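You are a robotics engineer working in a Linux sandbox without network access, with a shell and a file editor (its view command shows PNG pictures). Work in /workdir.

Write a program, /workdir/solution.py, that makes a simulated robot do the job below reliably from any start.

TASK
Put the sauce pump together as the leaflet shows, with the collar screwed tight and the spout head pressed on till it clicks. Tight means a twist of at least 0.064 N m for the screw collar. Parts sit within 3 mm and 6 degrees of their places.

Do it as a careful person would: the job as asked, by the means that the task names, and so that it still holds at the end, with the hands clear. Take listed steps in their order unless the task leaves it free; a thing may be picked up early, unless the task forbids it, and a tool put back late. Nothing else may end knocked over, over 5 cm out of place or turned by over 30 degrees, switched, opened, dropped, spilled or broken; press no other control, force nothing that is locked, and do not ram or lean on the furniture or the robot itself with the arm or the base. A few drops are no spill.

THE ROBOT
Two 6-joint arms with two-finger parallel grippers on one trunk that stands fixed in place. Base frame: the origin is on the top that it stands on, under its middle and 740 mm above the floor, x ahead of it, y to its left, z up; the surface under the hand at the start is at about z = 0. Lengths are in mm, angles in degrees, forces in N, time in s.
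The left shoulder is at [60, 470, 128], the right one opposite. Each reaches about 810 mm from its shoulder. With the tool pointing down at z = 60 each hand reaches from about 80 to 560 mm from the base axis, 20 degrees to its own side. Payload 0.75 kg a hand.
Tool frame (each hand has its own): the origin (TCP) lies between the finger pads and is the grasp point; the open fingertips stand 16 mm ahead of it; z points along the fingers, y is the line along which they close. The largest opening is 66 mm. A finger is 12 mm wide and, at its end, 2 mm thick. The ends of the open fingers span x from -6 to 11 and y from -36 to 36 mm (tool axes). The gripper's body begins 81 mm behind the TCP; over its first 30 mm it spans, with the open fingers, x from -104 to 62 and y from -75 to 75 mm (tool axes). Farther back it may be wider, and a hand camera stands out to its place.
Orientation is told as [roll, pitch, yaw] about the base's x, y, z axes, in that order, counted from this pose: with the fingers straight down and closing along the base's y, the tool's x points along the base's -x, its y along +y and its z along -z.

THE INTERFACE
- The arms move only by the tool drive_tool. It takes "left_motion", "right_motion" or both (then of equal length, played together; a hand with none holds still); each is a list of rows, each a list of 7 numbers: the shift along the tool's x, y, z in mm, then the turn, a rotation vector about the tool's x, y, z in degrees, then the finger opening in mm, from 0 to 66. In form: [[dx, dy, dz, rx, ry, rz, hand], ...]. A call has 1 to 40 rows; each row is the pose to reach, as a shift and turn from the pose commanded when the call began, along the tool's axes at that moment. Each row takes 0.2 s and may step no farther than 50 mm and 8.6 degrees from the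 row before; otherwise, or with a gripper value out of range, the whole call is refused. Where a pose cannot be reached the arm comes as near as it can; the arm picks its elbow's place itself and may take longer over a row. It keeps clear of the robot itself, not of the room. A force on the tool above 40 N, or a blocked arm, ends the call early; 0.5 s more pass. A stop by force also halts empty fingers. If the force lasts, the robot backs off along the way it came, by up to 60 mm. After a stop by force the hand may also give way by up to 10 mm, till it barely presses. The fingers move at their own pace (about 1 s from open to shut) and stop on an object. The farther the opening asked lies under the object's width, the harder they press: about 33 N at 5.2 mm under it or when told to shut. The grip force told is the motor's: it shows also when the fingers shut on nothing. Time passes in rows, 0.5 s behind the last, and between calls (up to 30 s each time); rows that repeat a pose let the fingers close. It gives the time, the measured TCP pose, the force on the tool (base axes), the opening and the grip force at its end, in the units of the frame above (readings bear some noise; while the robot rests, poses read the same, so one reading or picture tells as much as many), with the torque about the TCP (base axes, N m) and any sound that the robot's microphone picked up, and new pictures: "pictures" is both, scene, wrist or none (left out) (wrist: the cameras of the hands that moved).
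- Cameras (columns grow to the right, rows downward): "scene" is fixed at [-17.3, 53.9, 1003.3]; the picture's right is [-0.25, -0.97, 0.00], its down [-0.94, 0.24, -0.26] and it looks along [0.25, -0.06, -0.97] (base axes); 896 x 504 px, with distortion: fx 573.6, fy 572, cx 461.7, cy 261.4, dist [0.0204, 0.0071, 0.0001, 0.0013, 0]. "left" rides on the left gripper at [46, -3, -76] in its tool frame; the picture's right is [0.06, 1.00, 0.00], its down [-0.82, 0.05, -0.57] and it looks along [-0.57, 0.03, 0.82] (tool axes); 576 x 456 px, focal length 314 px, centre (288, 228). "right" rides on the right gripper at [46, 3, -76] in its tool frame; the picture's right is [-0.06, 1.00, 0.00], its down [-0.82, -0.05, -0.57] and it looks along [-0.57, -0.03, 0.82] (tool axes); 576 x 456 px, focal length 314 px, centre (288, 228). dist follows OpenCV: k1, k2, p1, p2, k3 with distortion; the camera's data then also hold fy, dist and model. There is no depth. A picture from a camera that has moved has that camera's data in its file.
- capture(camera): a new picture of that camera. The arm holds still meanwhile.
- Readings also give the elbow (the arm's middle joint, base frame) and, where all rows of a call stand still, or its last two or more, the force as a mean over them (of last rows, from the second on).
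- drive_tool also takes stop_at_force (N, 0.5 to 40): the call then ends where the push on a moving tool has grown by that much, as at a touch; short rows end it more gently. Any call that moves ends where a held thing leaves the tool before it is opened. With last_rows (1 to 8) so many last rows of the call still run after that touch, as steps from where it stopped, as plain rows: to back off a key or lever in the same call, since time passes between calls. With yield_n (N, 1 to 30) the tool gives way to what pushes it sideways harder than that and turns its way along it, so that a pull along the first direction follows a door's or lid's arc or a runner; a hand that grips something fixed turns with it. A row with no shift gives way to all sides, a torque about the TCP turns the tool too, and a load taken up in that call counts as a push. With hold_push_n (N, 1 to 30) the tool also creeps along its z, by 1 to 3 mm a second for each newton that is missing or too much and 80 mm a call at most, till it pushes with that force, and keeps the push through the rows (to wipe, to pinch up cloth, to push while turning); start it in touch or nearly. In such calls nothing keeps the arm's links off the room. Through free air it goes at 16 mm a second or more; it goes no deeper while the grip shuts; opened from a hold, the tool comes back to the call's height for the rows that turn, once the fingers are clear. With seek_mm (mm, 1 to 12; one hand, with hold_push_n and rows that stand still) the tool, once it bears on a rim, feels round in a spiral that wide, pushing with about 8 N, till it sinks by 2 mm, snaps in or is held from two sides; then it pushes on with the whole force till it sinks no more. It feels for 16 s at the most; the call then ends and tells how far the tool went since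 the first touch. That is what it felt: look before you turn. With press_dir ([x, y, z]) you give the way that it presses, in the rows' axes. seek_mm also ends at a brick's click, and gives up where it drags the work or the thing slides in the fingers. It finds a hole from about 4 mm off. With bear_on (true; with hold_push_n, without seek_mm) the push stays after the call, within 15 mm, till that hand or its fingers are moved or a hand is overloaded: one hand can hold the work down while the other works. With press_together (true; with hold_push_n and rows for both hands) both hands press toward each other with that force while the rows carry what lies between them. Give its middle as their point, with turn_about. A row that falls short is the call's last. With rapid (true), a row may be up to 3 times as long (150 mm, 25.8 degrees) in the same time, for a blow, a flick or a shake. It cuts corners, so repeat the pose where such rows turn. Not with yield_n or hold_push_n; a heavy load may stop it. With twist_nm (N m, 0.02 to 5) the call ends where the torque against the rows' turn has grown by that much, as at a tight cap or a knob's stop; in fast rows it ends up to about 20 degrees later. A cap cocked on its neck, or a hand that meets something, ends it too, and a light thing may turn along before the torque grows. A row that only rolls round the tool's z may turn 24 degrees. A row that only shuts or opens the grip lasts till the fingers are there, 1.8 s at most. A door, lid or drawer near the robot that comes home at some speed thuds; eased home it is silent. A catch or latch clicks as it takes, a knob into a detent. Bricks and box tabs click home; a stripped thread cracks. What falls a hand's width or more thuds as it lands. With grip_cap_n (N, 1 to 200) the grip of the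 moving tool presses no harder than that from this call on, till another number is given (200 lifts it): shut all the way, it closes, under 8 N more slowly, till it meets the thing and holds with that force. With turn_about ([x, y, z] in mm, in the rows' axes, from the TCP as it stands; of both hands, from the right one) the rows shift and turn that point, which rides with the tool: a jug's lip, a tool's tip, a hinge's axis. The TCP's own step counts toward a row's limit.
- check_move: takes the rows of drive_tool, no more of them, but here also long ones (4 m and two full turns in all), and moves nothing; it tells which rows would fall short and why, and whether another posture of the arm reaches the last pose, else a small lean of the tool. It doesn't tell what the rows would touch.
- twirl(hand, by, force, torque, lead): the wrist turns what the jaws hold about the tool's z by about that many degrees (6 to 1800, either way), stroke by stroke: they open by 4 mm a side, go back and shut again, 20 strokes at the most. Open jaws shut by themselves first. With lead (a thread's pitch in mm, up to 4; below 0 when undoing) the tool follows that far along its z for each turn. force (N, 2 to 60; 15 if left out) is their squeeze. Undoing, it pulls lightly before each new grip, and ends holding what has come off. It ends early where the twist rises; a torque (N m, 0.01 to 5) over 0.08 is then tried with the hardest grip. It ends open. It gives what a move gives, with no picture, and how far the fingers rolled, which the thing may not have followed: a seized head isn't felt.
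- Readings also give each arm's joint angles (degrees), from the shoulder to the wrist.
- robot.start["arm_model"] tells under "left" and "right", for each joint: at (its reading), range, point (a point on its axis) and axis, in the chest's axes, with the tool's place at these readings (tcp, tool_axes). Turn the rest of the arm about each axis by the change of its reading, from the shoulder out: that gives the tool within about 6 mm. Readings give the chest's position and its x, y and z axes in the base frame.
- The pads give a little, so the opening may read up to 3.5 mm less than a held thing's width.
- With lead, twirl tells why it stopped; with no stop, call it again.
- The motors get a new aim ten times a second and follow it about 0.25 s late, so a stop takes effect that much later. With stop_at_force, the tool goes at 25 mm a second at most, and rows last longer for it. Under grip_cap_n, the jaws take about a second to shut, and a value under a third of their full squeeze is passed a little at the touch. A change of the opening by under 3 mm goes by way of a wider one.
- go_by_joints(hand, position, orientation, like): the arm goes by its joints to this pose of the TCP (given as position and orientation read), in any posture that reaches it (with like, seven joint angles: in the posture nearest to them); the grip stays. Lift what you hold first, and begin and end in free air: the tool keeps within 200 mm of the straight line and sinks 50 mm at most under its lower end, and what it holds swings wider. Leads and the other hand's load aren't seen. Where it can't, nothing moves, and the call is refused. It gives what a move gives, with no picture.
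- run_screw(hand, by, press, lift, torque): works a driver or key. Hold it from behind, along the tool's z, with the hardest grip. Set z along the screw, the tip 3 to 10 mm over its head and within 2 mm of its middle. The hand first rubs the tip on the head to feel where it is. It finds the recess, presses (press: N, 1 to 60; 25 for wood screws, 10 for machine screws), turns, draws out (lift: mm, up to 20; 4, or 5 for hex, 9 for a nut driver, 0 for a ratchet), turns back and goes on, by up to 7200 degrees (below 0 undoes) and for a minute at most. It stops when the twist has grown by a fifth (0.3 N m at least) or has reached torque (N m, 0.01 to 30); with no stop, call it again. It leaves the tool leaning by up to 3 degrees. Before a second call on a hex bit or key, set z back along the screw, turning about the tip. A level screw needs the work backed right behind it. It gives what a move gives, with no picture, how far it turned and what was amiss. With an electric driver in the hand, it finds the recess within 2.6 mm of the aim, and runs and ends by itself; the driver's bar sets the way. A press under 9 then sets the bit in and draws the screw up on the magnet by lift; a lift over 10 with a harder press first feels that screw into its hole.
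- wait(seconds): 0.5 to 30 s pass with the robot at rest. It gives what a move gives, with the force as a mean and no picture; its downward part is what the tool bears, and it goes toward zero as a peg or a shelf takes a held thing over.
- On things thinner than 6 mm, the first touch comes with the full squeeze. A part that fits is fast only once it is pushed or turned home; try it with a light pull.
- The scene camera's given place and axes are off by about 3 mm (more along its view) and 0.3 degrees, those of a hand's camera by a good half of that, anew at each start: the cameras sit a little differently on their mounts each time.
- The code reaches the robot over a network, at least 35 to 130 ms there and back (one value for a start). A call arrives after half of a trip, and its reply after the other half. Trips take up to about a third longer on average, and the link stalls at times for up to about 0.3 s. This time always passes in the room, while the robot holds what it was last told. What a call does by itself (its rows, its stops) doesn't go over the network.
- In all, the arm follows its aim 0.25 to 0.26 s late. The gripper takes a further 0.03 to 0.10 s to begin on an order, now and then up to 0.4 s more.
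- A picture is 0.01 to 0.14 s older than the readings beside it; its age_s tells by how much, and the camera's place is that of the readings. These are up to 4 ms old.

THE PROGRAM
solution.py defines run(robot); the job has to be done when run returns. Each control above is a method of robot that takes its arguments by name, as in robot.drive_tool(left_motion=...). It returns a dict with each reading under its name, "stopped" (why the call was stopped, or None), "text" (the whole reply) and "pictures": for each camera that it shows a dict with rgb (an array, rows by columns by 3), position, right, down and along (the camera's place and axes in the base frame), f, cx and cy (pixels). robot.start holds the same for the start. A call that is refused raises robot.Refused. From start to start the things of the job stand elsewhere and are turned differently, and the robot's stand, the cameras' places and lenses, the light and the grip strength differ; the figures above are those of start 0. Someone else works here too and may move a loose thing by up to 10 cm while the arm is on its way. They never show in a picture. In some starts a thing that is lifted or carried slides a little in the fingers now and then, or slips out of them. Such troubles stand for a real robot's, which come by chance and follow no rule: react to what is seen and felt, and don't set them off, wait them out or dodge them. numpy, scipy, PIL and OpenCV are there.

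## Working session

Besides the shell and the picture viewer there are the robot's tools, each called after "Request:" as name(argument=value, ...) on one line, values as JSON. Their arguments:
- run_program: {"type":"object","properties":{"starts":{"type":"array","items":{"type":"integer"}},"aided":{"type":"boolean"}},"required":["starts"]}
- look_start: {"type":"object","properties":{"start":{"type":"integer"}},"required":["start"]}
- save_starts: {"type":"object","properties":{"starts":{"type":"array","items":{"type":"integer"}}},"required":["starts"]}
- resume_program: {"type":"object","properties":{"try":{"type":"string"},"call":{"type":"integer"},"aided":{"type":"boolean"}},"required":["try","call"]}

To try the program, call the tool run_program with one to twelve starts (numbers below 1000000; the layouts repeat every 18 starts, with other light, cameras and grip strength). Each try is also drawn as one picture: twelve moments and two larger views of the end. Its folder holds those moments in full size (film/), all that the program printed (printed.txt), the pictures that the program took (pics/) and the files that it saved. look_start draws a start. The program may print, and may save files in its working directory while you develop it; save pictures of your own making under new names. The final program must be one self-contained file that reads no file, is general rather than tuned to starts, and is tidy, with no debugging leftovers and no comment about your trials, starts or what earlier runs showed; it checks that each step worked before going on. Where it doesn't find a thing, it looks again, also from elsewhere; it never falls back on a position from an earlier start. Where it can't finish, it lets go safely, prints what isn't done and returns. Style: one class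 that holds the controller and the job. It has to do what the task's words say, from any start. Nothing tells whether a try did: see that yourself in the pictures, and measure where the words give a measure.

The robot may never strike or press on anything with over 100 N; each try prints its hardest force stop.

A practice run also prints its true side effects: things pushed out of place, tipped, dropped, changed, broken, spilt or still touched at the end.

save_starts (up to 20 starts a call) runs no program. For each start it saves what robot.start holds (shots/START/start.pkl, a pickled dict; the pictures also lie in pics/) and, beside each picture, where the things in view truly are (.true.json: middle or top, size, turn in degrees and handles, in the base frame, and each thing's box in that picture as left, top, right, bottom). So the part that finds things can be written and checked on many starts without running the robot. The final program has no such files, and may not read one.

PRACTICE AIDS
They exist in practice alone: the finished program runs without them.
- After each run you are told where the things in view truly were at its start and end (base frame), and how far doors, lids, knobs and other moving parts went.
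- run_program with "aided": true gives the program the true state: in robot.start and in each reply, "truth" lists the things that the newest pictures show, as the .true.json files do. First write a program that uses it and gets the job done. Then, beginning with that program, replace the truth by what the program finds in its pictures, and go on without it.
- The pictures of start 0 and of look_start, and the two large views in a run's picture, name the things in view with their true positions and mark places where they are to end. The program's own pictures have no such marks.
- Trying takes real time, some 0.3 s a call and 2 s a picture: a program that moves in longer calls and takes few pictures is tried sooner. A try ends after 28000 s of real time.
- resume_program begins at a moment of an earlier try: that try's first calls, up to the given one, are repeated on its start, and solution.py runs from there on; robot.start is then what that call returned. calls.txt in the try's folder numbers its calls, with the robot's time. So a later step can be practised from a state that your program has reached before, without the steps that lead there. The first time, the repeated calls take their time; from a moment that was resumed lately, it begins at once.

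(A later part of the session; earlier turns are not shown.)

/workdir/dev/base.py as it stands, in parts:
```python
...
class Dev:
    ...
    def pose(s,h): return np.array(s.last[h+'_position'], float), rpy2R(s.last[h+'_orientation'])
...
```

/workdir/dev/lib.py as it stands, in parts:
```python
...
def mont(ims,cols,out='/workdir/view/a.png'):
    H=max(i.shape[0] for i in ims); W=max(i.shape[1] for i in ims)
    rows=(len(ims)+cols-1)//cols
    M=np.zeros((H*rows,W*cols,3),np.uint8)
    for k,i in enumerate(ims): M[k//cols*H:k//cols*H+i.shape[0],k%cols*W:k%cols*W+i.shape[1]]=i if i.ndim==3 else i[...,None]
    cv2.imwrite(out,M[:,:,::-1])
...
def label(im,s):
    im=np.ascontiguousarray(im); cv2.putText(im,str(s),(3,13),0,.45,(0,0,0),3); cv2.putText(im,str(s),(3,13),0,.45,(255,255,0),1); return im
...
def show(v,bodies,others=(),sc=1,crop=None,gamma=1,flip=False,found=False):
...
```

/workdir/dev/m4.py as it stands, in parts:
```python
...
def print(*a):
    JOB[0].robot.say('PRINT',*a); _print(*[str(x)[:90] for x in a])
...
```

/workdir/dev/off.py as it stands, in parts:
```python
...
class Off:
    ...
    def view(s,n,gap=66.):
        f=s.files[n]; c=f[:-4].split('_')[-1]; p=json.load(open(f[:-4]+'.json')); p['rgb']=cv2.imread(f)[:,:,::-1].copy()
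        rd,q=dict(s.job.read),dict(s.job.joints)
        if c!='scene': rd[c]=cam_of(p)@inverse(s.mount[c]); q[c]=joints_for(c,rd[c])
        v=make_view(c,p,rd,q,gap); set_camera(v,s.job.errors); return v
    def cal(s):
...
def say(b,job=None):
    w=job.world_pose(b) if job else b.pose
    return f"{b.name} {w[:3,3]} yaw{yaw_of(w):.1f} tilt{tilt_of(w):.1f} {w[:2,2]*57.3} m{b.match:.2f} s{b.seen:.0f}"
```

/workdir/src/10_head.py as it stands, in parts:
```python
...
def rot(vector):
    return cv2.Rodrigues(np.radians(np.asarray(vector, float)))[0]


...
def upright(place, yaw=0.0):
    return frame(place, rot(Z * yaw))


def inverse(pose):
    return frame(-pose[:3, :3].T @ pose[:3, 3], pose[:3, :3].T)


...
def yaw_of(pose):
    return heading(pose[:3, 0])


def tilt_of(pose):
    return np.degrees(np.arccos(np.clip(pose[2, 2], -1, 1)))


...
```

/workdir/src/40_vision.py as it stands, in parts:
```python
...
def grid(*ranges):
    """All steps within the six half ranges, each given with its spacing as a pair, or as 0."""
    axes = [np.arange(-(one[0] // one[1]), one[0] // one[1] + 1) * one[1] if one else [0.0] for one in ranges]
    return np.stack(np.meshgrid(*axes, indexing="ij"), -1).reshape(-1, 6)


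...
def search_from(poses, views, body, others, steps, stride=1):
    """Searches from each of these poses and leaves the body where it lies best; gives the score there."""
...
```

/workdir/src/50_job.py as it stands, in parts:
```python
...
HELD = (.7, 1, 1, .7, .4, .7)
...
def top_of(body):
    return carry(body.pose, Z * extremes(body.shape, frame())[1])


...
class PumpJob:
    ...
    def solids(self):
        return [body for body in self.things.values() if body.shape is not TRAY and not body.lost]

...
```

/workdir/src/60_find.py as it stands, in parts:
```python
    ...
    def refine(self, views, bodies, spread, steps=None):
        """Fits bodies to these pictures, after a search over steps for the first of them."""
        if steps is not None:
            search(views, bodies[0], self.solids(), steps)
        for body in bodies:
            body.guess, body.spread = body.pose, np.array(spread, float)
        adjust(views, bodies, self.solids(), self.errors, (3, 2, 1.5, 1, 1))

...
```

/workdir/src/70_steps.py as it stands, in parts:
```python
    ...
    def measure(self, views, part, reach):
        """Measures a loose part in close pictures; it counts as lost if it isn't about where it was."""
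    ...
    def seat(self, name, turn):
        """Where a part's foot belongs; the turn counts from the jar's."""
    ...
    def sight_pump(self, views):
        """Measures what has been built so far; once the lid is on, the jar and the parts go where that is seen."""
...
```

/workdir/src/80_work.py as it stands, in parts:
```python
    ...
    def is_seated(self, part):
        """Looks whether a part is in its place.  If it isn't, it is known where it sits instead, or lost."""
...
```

View /workdir/view/a.png

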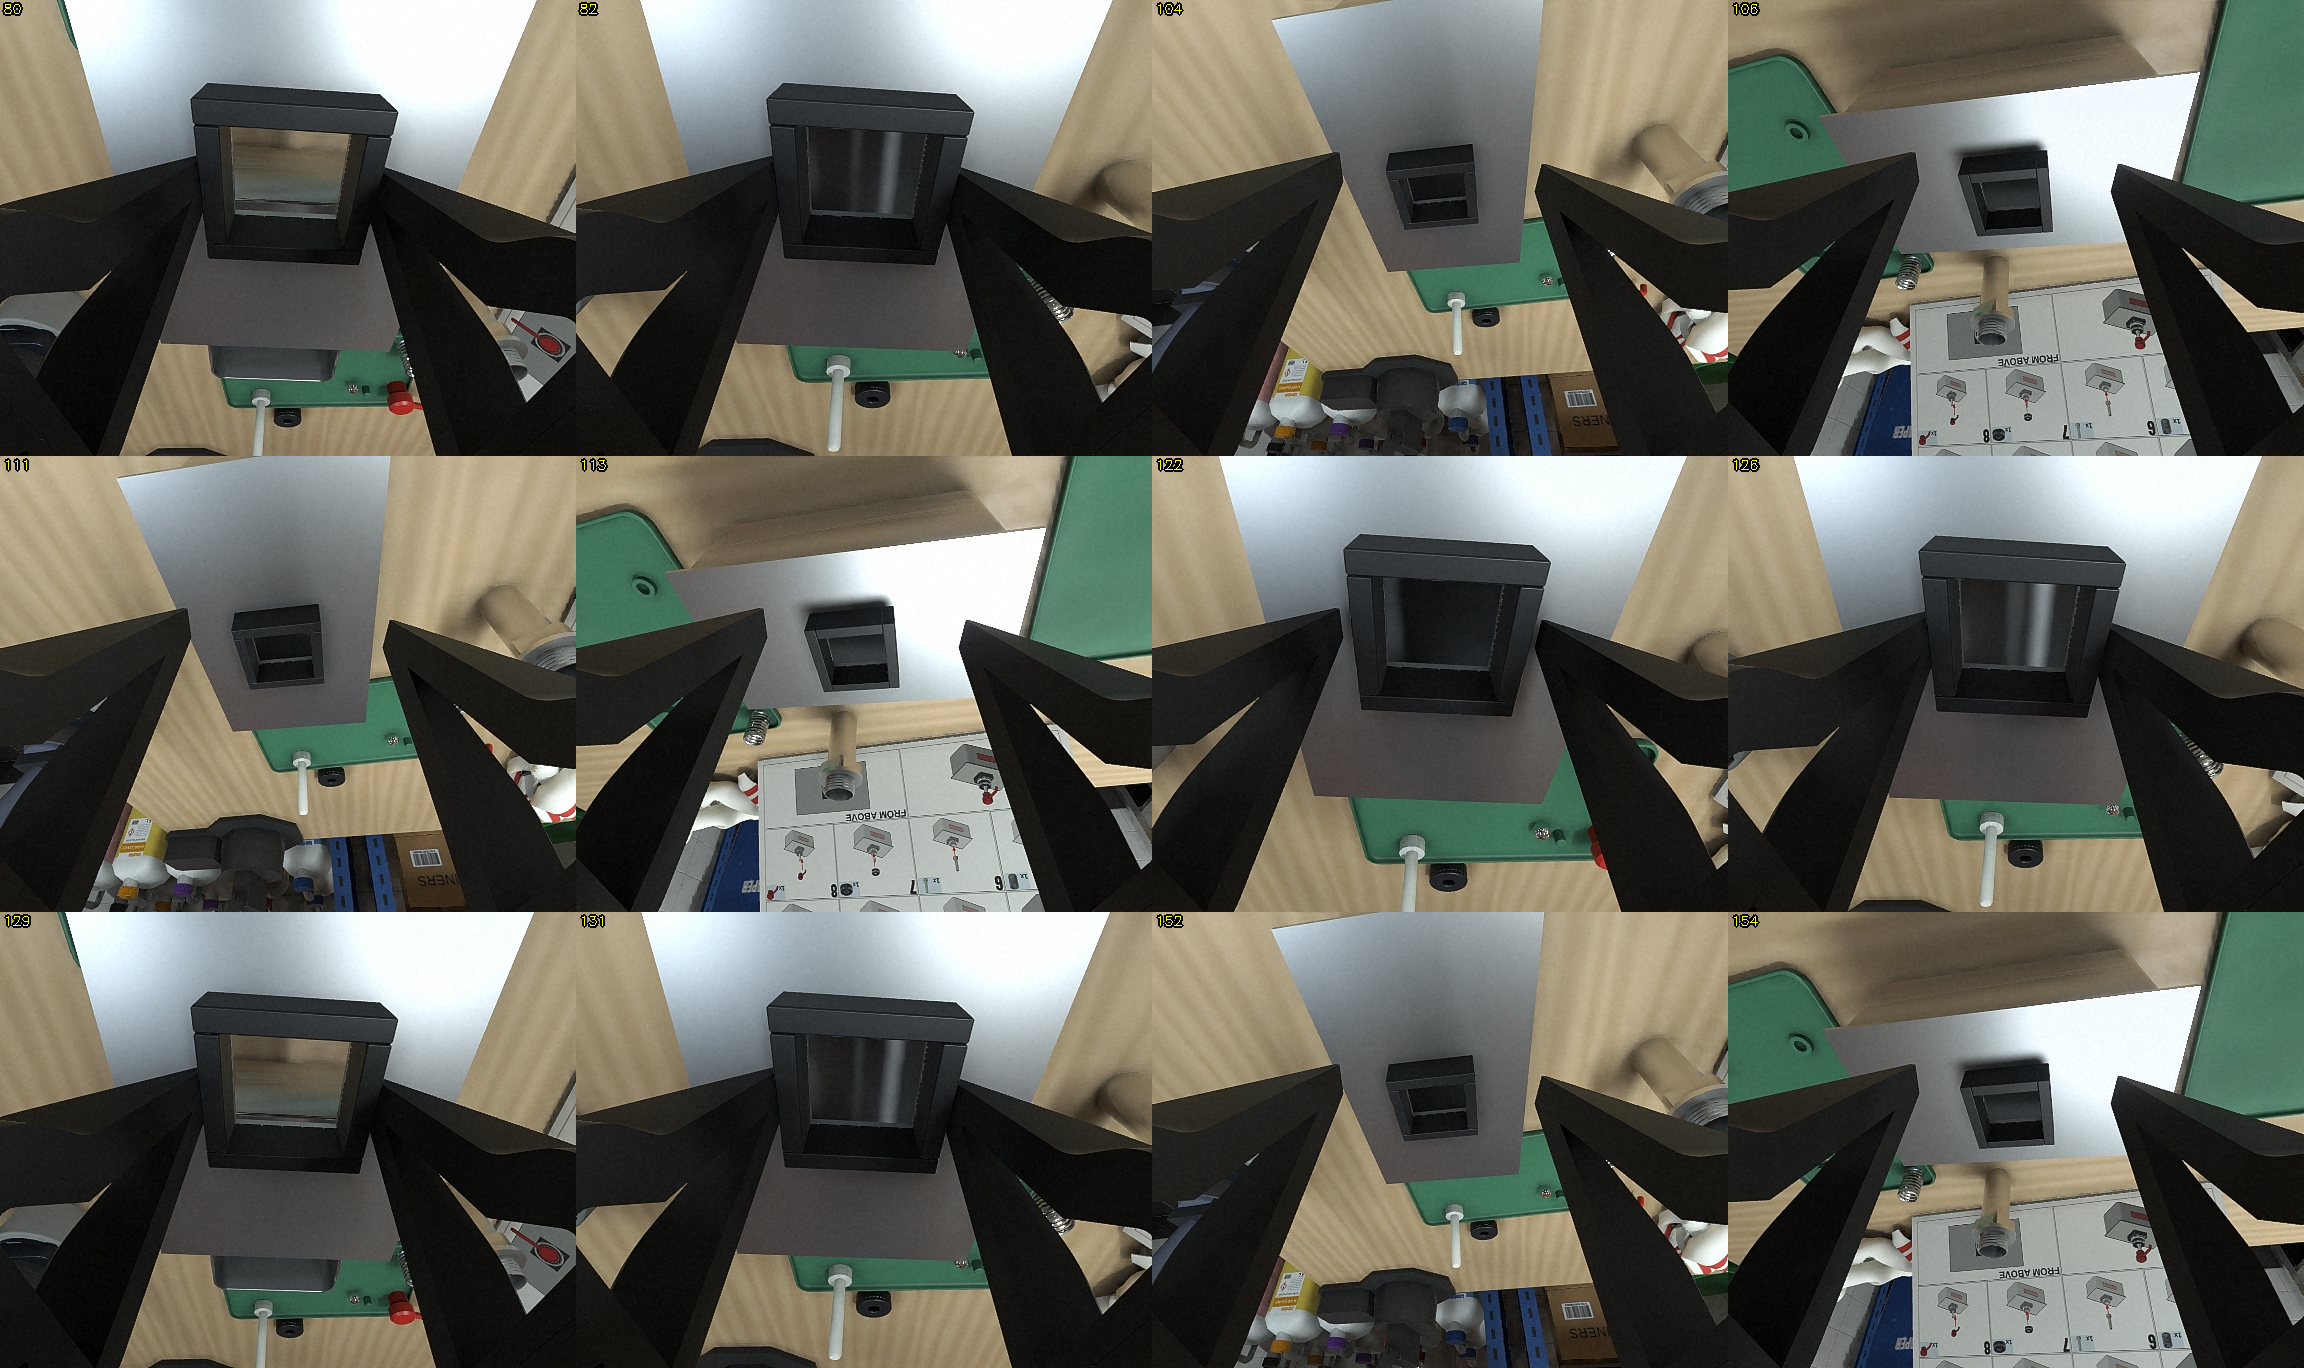

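```bash
cd /workdir && export OMP_NUM_THREADS=1 && cat > /tmp/a.py <<'E'
exec(open('/workdir/dev/off.py').read())
o=Off('032_start104'); job=o.cal(); lid,jar=job.things['lid'],job.things['jar']
print(say(jar))
j0=jar.pose
for ns in ((57,59,62),):
    jar.pose=j0; job.refine([o.view(n) for n in ns],[jar],(.3,.3,2,3,3,1)); print(ns,say(jar))
jar.pose=j0
ims=[]
for a,b,c in ((75,80,82),(126,129,131)):
    v=o.view(a,49); lid.hand='left'; lid.width=49.6; lid.pose=inverse(v.tools['left'])@upright(v.tools['left'][:3,3]-30.5*Z+[0,-3,0],yaw_of(v.tools['left']))
    job.refine([v],[lid],(3,3,3,3,3,3),grid(0,0,0,(6,1),(6,1),(6,1))); print(a,say(lid,job),lid.pose[:3,3])
    V=[]
    for n in (b,c):
        v=o.view(n,49); V.append(v); job.refine([v],[lid],HELD); print(n,say(lid,job),lid.pose[:3,3]); job.sight_pump(V); print('   ',say(jar))
        if n==b: ims.append(show(v,[jar,lid],job.solids(),sc=3,crop=((288,330),260)))
lid.hand=None
for ns in ((104,106),(111,113),(152,154)):
    V=[o.view(n) for n in ns]; job.views_of=lambda *a,**k:V; lid.pose=job.seat('lid',0); r=job.is_seated(lid); print(ns,r,say(lid),job.seat('lid',0)[:3,3])
    job.refine(V,[lid],(3,3,5,3,3,3)); print('     ',say(lid))
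mont(ims,2)
E
python /tmp/a.py
```

```text
jar [262.4  99.1  -0.2] yaw85.0 tilt0.1 [ 0.1 -0. ] m0.58 s1543
(57, 59, 62) jar [262.4  99.   -0.4] yaw84.7 tilt0.3 [ 0.3 -0. ] m0.52 s466
75 lid [314.6 148.4 205.2] yaw-178.3 tilt0.7 [0.5 0.5] m0.60 s142 [ 3.7  0.1 31. ]
80 lid [314.7 148.4 205.2] yaw-178.3 tilt0.7 [0.5 0.5] m0.69 s142 [ 3.7  0.  31.1]
    jar [262.1 103.1   1.1] yaw84.8 tilt0.2 [0.1 0.2] m0.58 s56
82 lid [314.6 148.4 205.2] yaw-178.3 tilt0.7 [0.5 0.5] m0.70 s142 [ 3.7  0.  31.1]
    jar [262.2 103.9   1.7] yaw84.8 tilt0.3 [0.1 0.2] m0.60 s56
126 lid [313.8 148.3 204.4] yaw-178.2 tilt0.7 [0.5 0.5] m0.70 s144 [ 4.5  0.  31.8]
129 lid [313.8 148.3 204.4] yaw-178.2 tilt0.8 [0.5 0.6] m0.70 s144 [ 4.5  0.  31.8]
    jar [262.1 104.    1.8] yaw84.8 tilt0.3 [0.1 0.3] m0.57 s56
131 lid [313.8 148.3 204.5] yaw-178.2 tilt0.8 [0.5 0.6] m0.70 s143 [ 4.5  0.  31.8]
    jar [262.1 104.3   1.9] yaw84.8 tilt0.4 [0.1 0.4] m0.57 s56
(104, 106) True lid [262.2 103.2  78.9] yaw84.9 tilt2.4 [-0.1 -2.4] m0.72 s454 [262.3 104.8  78.9]
      lid [262.2 103.3  81. ] yaw84.9 tilt2.4 [-0.1 -2.4] m0.72 s454
(111, 113) True lid [262.1 103.3  78.9] yaw84.9 tilt2.4 [-0.1 -2.4] m0.72 s456 [262.3 104.8  78.9]
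      lid [262.1 103.3  81. ] yaw84.9 tilt2.4 [-0.1 -2.4] m0.72 s456
(152, 154) True lid [262.1 104.   78.9] yaw85.0 tilt2.4 [-0.1 -2.4] m0.72 s452 [262.3 104.8  78.9]
      lid [262.1 104.   81. ] yaw85.0 tilt2.4 [-0.1 -2.4] m0.72 s452
```

View /workdir/view/a.png

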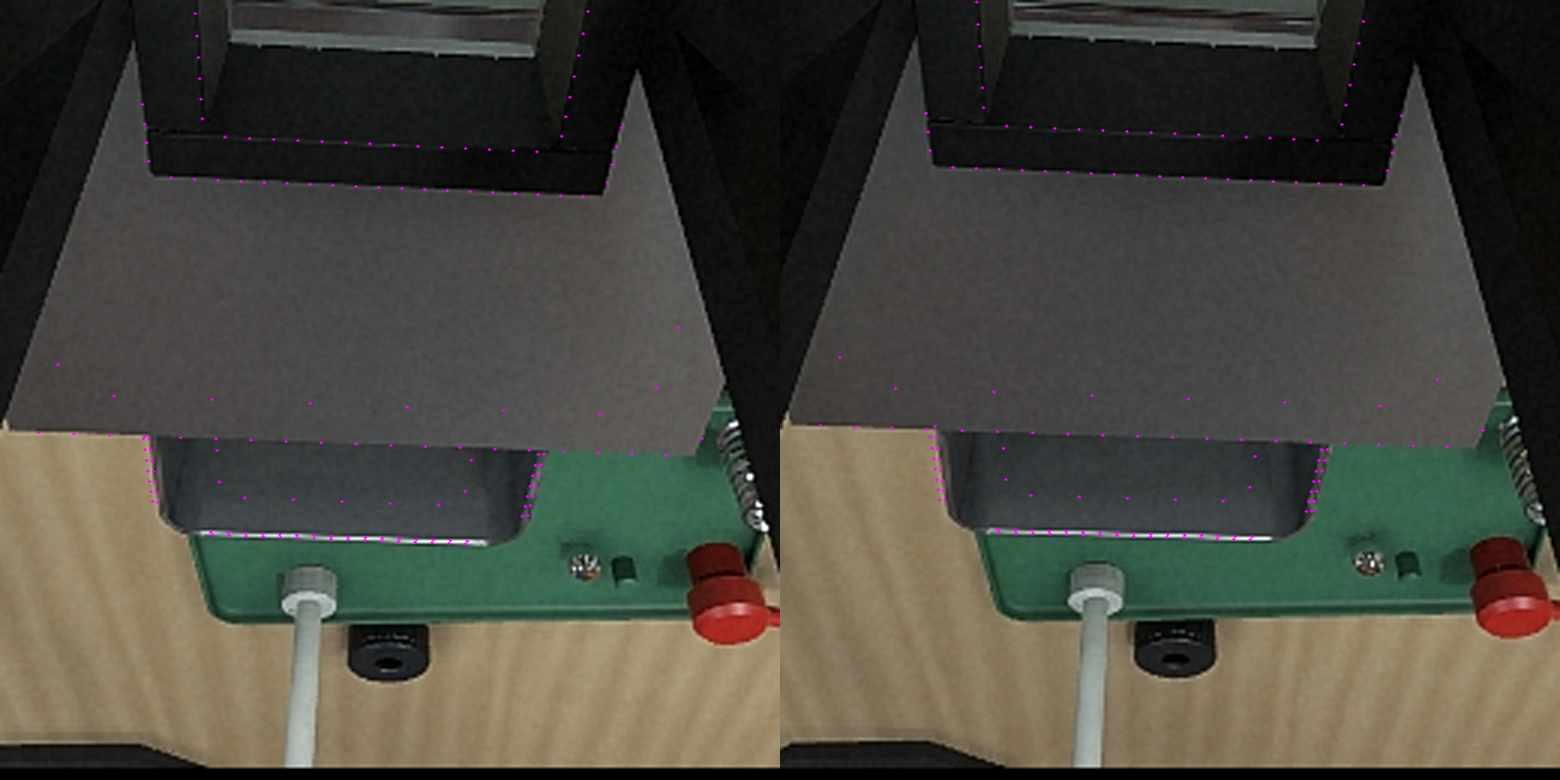

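```bash
cd /workdir && export OMP_NUM_THREADS=1 && cat > /tmp/a.py <<'E'
exec(open('/workdir/dev/off.py').read())
o=Off('032_start110'); job=o.cal()
print(job.errors)
for n in o.files:
    if 300<n:
        v=o.view(n); print(n,v.name[0],v.tools[v.name][:3,3].round().astype(int),int(yaw_of(v.tools[v.name])),int(180-tilt_of(v.tools[v.name])),end='; ')
def crop(n):
    v=o.view(n); return label(cv2.resize(v.rgb[70:370,138:438],None,fx=1.2,fy=1.2),n)
mont([crop(n) for n in (350,357,374,378,380,382,384,386,390,393,409,412,415,417,428,441,453,466,591,593)],5)
E
python /tmp/a.py
```

```text
{'left': array([-0.2, -0.7, -0. ,  0.7,  0.8,  1.6,  0. ,  0.1,  0.1,  0. ,  0.5,  2.6, -0.5,  0.4, -0.2,  0. ,  0. ,  1.6,  0.7,  0. ]), 'right': array([-0.7, -0.6,  1.3,  1.8, -1.2, -4.6, -0. ,  0. , -0.1, -0. ,  0. , -1.5, -1. ,  4.5,  0.1, -0.1,  0.1,  2. ,  0. , -0.7]), 'scene': array([ 0.1,  0.1,  0.1,  0.9, -0.6, -2.1])}
318 r [298  64 167] -108 12; 342 r [297  64 156] -108 11; 350 r [130 -37  59] -78 12; 357 r [137 -34  58] -138 13; 374 r [146 -27  69] -138 13; 378 r [131 -36 230] -169 29; 380 r [141 -87 223] -79 15; 382 r [149 -85 223] -69 15; 384 r [104 -57 114] -147 20; 386 r [138 -98 137] -67 5; 390 l [120 -53  81] 150 0; 393 l [122 -53  52] 150 0; 409 l [122 -56  33] 141 0; 412 l [122 -58  63] 140 0; 415 l [307  30 184] 110 0; 417 l [296  54 177] 110 0; 428 l [296  54 166] 111 0; 441 l [297  53 170] 110 0; 453 l [297  52 168] 110 0; 466 l [297  54 176] 111 0; 479 l [297  51 173] 111 0; 493 l [296  56 173] 111 0; 504 l [296  52 170] 110 0; 515 l [298  53 173] 111 0; 527 l [296  51 174] 110 0; 539 l [300  55 176] 110 0; 556 l [300  52 176] 111 0; 571 l [295  54 173] 111 0; 582 l [125 -44  51] 51 0; 591 l [125 -44  78] 50 0; 593 l [128 -38  74] 59 0; 595 l [131 -39  50] 60 0; 610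 l [129 -39  31] 48 0; 614 l [128 -40  60] 48 0; 623 l [129 -43  58] 108 0; 634 l [131 -44  79] 108 0; 636 l [133 -40  77] 165 0; 638 l [134 -38  52] 165 0; 655 l [134 -39  32] 177 0; 658 l [134 -40  61] 177 0; 661 l [307  35 183] 117 0; 670 l [129 -42  67] 117 1; 683 l [129 -43  86] 117 0; 685 l [130 -41  74] 164 0; 687 l [133 -40  51] 165 0; 703 l [135 -43  32] 156 0; 706 l [133 -45  62] 156 0; 709 l [313  35 182] 125 0; 711 l [296  55 176] 126 0; 730 l [298  55 168] 126 0; 747 l [298  56 169] 126 0; 763 l [299  54 168] 126 0; 777 l [297  55 171] 126 0; 794 l [298  54 167] 126 0; 810 l [296  57 170] 126 0; 822 l [296  54 168] 126 0; 837 l [297  56 167] 126 0; 851 l [296  52 168] 126 0; 866 l [298  57 168] 126 0; 882 l [300  56 165] 126 0; 895 l [294  56 167] 126 0; 903 l [126 -42  52] 36 0; 916 l [127 -44  70] 36 0; 
```

View /workdir/view/a.png

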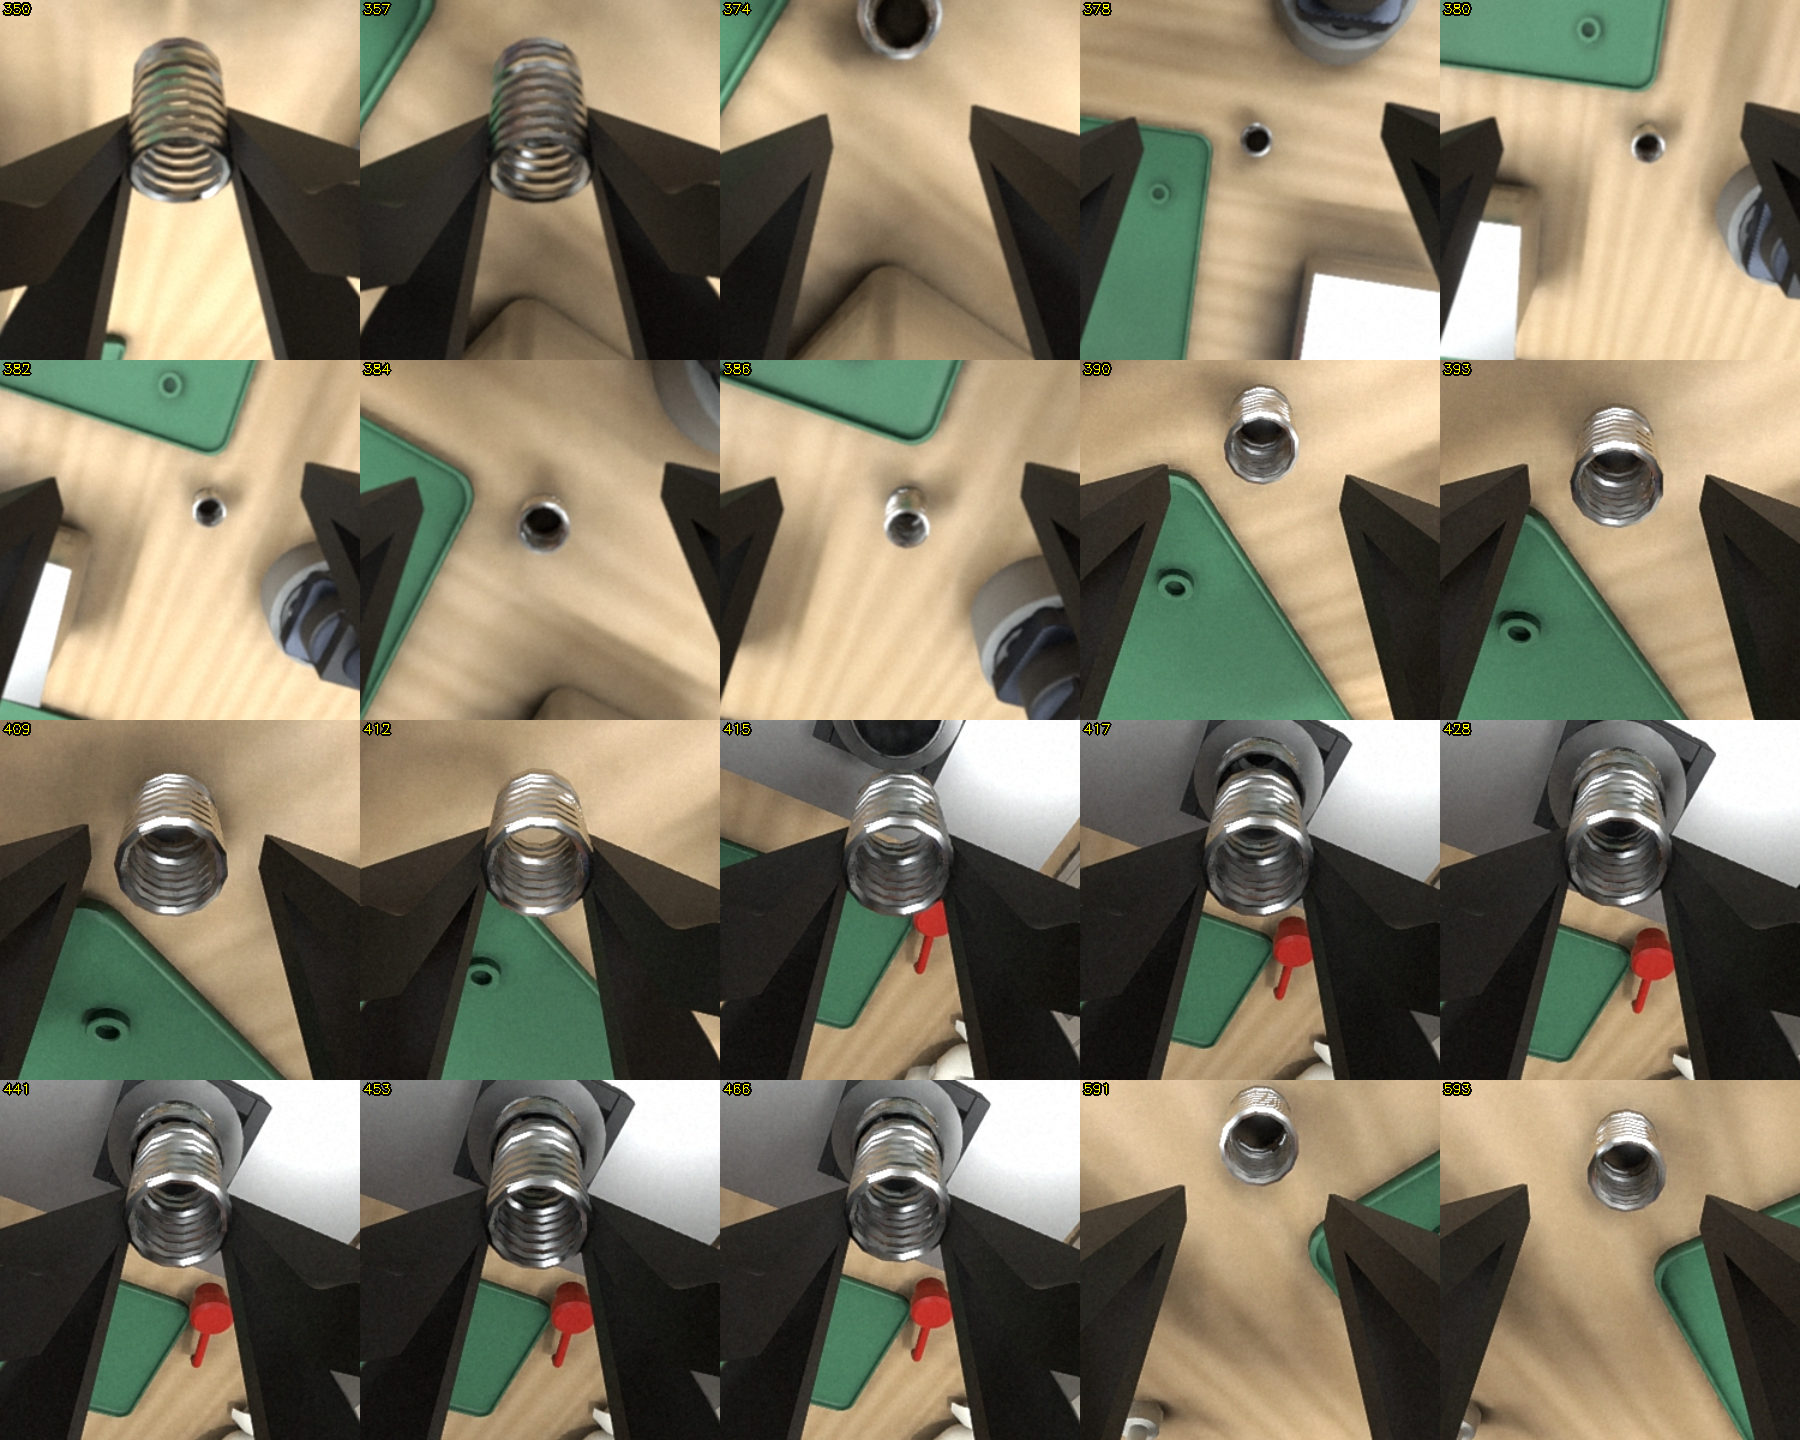

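```bash
cd /workdir && export OMP_NUM_THREADS=1 && cat > /tmp/a.py <<'E'
exec(open('/workdir/dev/off.py').read())
o=Off('032_start110'); job=o.cal(); T=job.things; sp=T['spring']
job.built=['jar','lid','barrel']; T['lid'].pose=job.seat('lid',0); T['barrel'].pose=job.seat('barrel',0)
print(say(T['jar']))
job.sight_pump([o.view(n) for n in (221,224)]); print(say(T['lid']),say(T['barrel']))
ims=[]
for pre,hold in (((390,393,409),(412,415,417,428,441,453,466,479,493,504,515,527,539,556,571)),((685,687,703),(706,709,711,730,747,763,777,794))):
    sp.hand=None; sp.pose=upright([*o.view(pre[-1]).tools['left'][:2,3],0])
    for n,r in zip(pre,(25,6,2)):
        v=o.view(n,46.6); job.measure([v],sp,r); print(n,say(sp),(inverse(v.tools['left'])@sp.pose)[:3,3])
    ims.append(show(v,[sp],sc=3,crop=((288,170),170)))
    sp.pose=inverse(v.tools['left'])@sp.pose; sp.hand='left'; sp.width=24.6; sp.pose[1,3]=0
    for n in hold:
        v=o.view(n,23.6); b=sp.pose
        if n==hold[1]: ims.append(show(v,[sp],sc=3,crop=((288,170),170)))
        search_from([b],[v],sp,job.solids(),grid(0,0,0,(4,.5),0,(6,.5))); job.refine([v],[sp],HELD); m=sp.pose; mm=sp.match
        if n==hold[1]: ims.append(show(v,[sp],sc=3,crop=((288,170),170)))
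        sp.pose=b
        if n!=hold[0]: job.sight_pump([v])
        w=v.tools['left']@b
        print(n,'hand',m[:3,3],'%.2f'%mm,'foot-mouth',rot(-Z*yaw_of(v.tools['left']))@(w[:3,3]-top_of(T['barrel'])),'lid',T['lid'].pose[:3,3],'%.2f'%T['lid'].match,'bar',top_of(T['barrel']),'%.2f %.0f'%(T['barrel'].match,T['barrel'].seen))
        if n==hold[2]: ims.append(show(v,[T['barrel']],job.solids(),sc=3,crop=((288,170),170)))
mont(ims,4)
E
python /tmp/a.py
```

```text
jar [296.2  61.1   0.4] yaw-0.0 tilt0.2 [0.2 0. ] m0.55 s1562
lid [296.5  60.   77.6] yaw-0.1 tilt0.3 [0.2 0.2] m0.69 s416 barrel [296.2  60.4  24.7] yaw-0.1 tilt0.2 [ 0.1 -0.1] m0.66 s212
390 spring [119.  -50.9  -1.1] yaw-0.0 tilt0.0 [-0. -0.] m0.52 s82 [ 3.8  1.7 81.5]
393 spring [118.9 -51.9  -0.4] yaw0.0 tilt0.0 [-0. -0.] m0.49 s84 [ 3.1 -0.6 52. ]
409 spring [117.2 -52.8  -0.4] yaw0.0 tilt0.0 [ 0. -0.] m0.47 s84 [ 5.6 -0.6 33.8]
412 hand [ 8.8 -0.2 28.9] 0.55 foot-mouth [ 65.9 201.5 -97.6] lid [296.5  60.   77.6] 0.69 bar [296.4  60.3 127. ] 0.66 212
415 hand [ 4.6  0.  39.2] 0.51 foot-mouth [-26.2  -1.6  22.7] lid [294.7  59.5  77.8] 0.63 bar [294.2  58.9 127.1] 0.68 86
417 hand [ 9.  -0.2 29.6] 0.64 foot-mouth [ 0.   0.1 15.8] lid [294.9  59.7  77.7] 0.70 bar [294.2  59.1 127. ] 0.58 82
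428 hand [ 7.4  0.5 34.2] 0.59 foot-mouth [ 0.3 -0.2  5.1] lid [294.9  59.5  77.9] 0.71 bar [294.1  59.1 127.2] 0.56 76
441 hand [ 7.7  0.6 34.4] 0.59 foot-mouth [-0.5 -0.7  9.1] lid [294.8  59.5  77.7] 0.71 bar [294.2  58.9 127.1] 0.60 79
453 hand [ 9.7 -0.  37.5] 0.54 foot-mouth [-2.2 -0.5  7.4] lid [294.6  59.6  77.7] 0.71 bar [293.9  58.9 127.1] 0.61 80
466 hand [10.4 -0.2 34. ] 0.58 foot-mouth [-0.3 -0.3 15.1] lid [294.9  59.6  77.9] 0.71 bar [294.3  58.9 127.2] 0.58 82
479 hand [ 7.3 -0.2 36.8] 0.53 foot-mouth [-3.1 -0.4 11.9] lid [294.5  59.6  77.9] 0.71 bar [293.9  58.9 127.2] 0.62 83
493 hand [ 6.8 -0.8 38.5] 0.53 foot-mouth [ 1.9 -0.6 12. ] lid [294.9  59.6  78. ] 0.71 bar [294.3  58.9 127.3] 0.54 77
504 hand [10.2 -0.3 33.5] 0.55 foot-mouth [-1.2  1.   9.3] lid [294.7  59.5  78. ] 0.71 bar [294.   59.  127.3] 0.54 80
515 hand [ 9.  -0.3 38.7] 0.53 foot-mouth [-1.4 -0.9 12. ] lid [294.9  59.5  77.8] 0.71 bar [294.2  58.9 127.1] 0.59 80
527 hand [10.4  0.1 39.8] 0.54 foot-mouth [-2.7  1.2 12.6] lid [294.8  59.5  78.1] 0.71 bar [294.   58.8 127.4] 0.59 83
539 hand [ 9.3 -0.2 37.3] 0.51 foot-mouth [-0.5 -3.5 15. ] lid [295.1  59.6  77.9] 0.71 bar [294.4  59.1 127.2] 0.59 79
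556 hand [10.2 -0.3 40.1] 0.54 foot-mouth [-3.3 -2.7 15.5] lid [294.8  59.5  77.8] 0.71 bar [294.3  58.8 127.1] 0.63 85
571 hand [ 5.3 -0.2 39.5] 0.54 foot-mouth [ 0.3  0.7 12.5] lid [294.7  59.5  77.9] 0.71 bar [294.2  59.1 127.2] 0.49 79
685 spring [129.1 -39.    0.2] yaw-0.0 tilt0.0 [ 0. -0.] m0.50 s84 [ 0.6  1.3 73.6]
687 spring [129.  -39.5   1. ] yaw0.0 tilt0.0 [0. 0.] m0.47 s84 [ 4.1 -0.5 49.6]
703 spring [130.1 -41.2  -1.2] yaw0.0 tilt0.0 [-0. -0.] m0.43 s85 [ 4.8 -0.5 33.4]
706 hand [ 8.7 -0.  28.5] 0.54 foot-mouth [109.8 160.2 -99. ] lid [294.7  59.5  77.9] 0.71 bar [294.2  59.1 127.2] 0.49 79
709 hand [ 8.9 -0.1 27.8] 0.57 foot-mouth [-25.8  -1.   21.3] lid [294.7  59.6  77.9] 0.68 bar [294.3  58.8 127.2] 0.65 88
711 hand [ 9.1 -0.1 27.9] 0.56 foot-mouth [ 0.1  0.9 15.8] lid [294.9  59.3  77.8] 0.65 bar [294.2  59.  127.1] 0.62 79
730 hand [ 9.1 -0.1 27.9] 0.58 foot-mouth [-0.8 -0.2  7. ] lid [295.   59.3  77.8] 0.67 bar [294.3  59.1 127.1] 0.58 76
747 hand [ 8.3 -0.1 30.6] 0.63 foot-mouth [ 0.3 -0.9  8.4] lid [295.1  59.3  77.8] 0.67 bar [294.4  59.1 127.1] 0.57 75
763 hand [ 9.4 -0.1 29.8] 0.59 foot-mouth [-1.5 -0.8  7.3] lid [294.9  59.2  77.8] 0.68 bar [294.3  59.  127.2] 0.56 79
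777 hand [ 8.5  0.1 33.5] 0.51 foot-mouth [-0.4 -0.3 10.2] lid [295.   59.   77.7] 0.67 bar [294.3  58.9 127. ] 0.57 78
794 hand [10.  -0.3 38.3] 0.55 foot-mouth [-1.6 -0.   6.6] lid [294.8  59.4  77.7] 0.66 bar [294.3  58.8 127.1] 0.57 79
```

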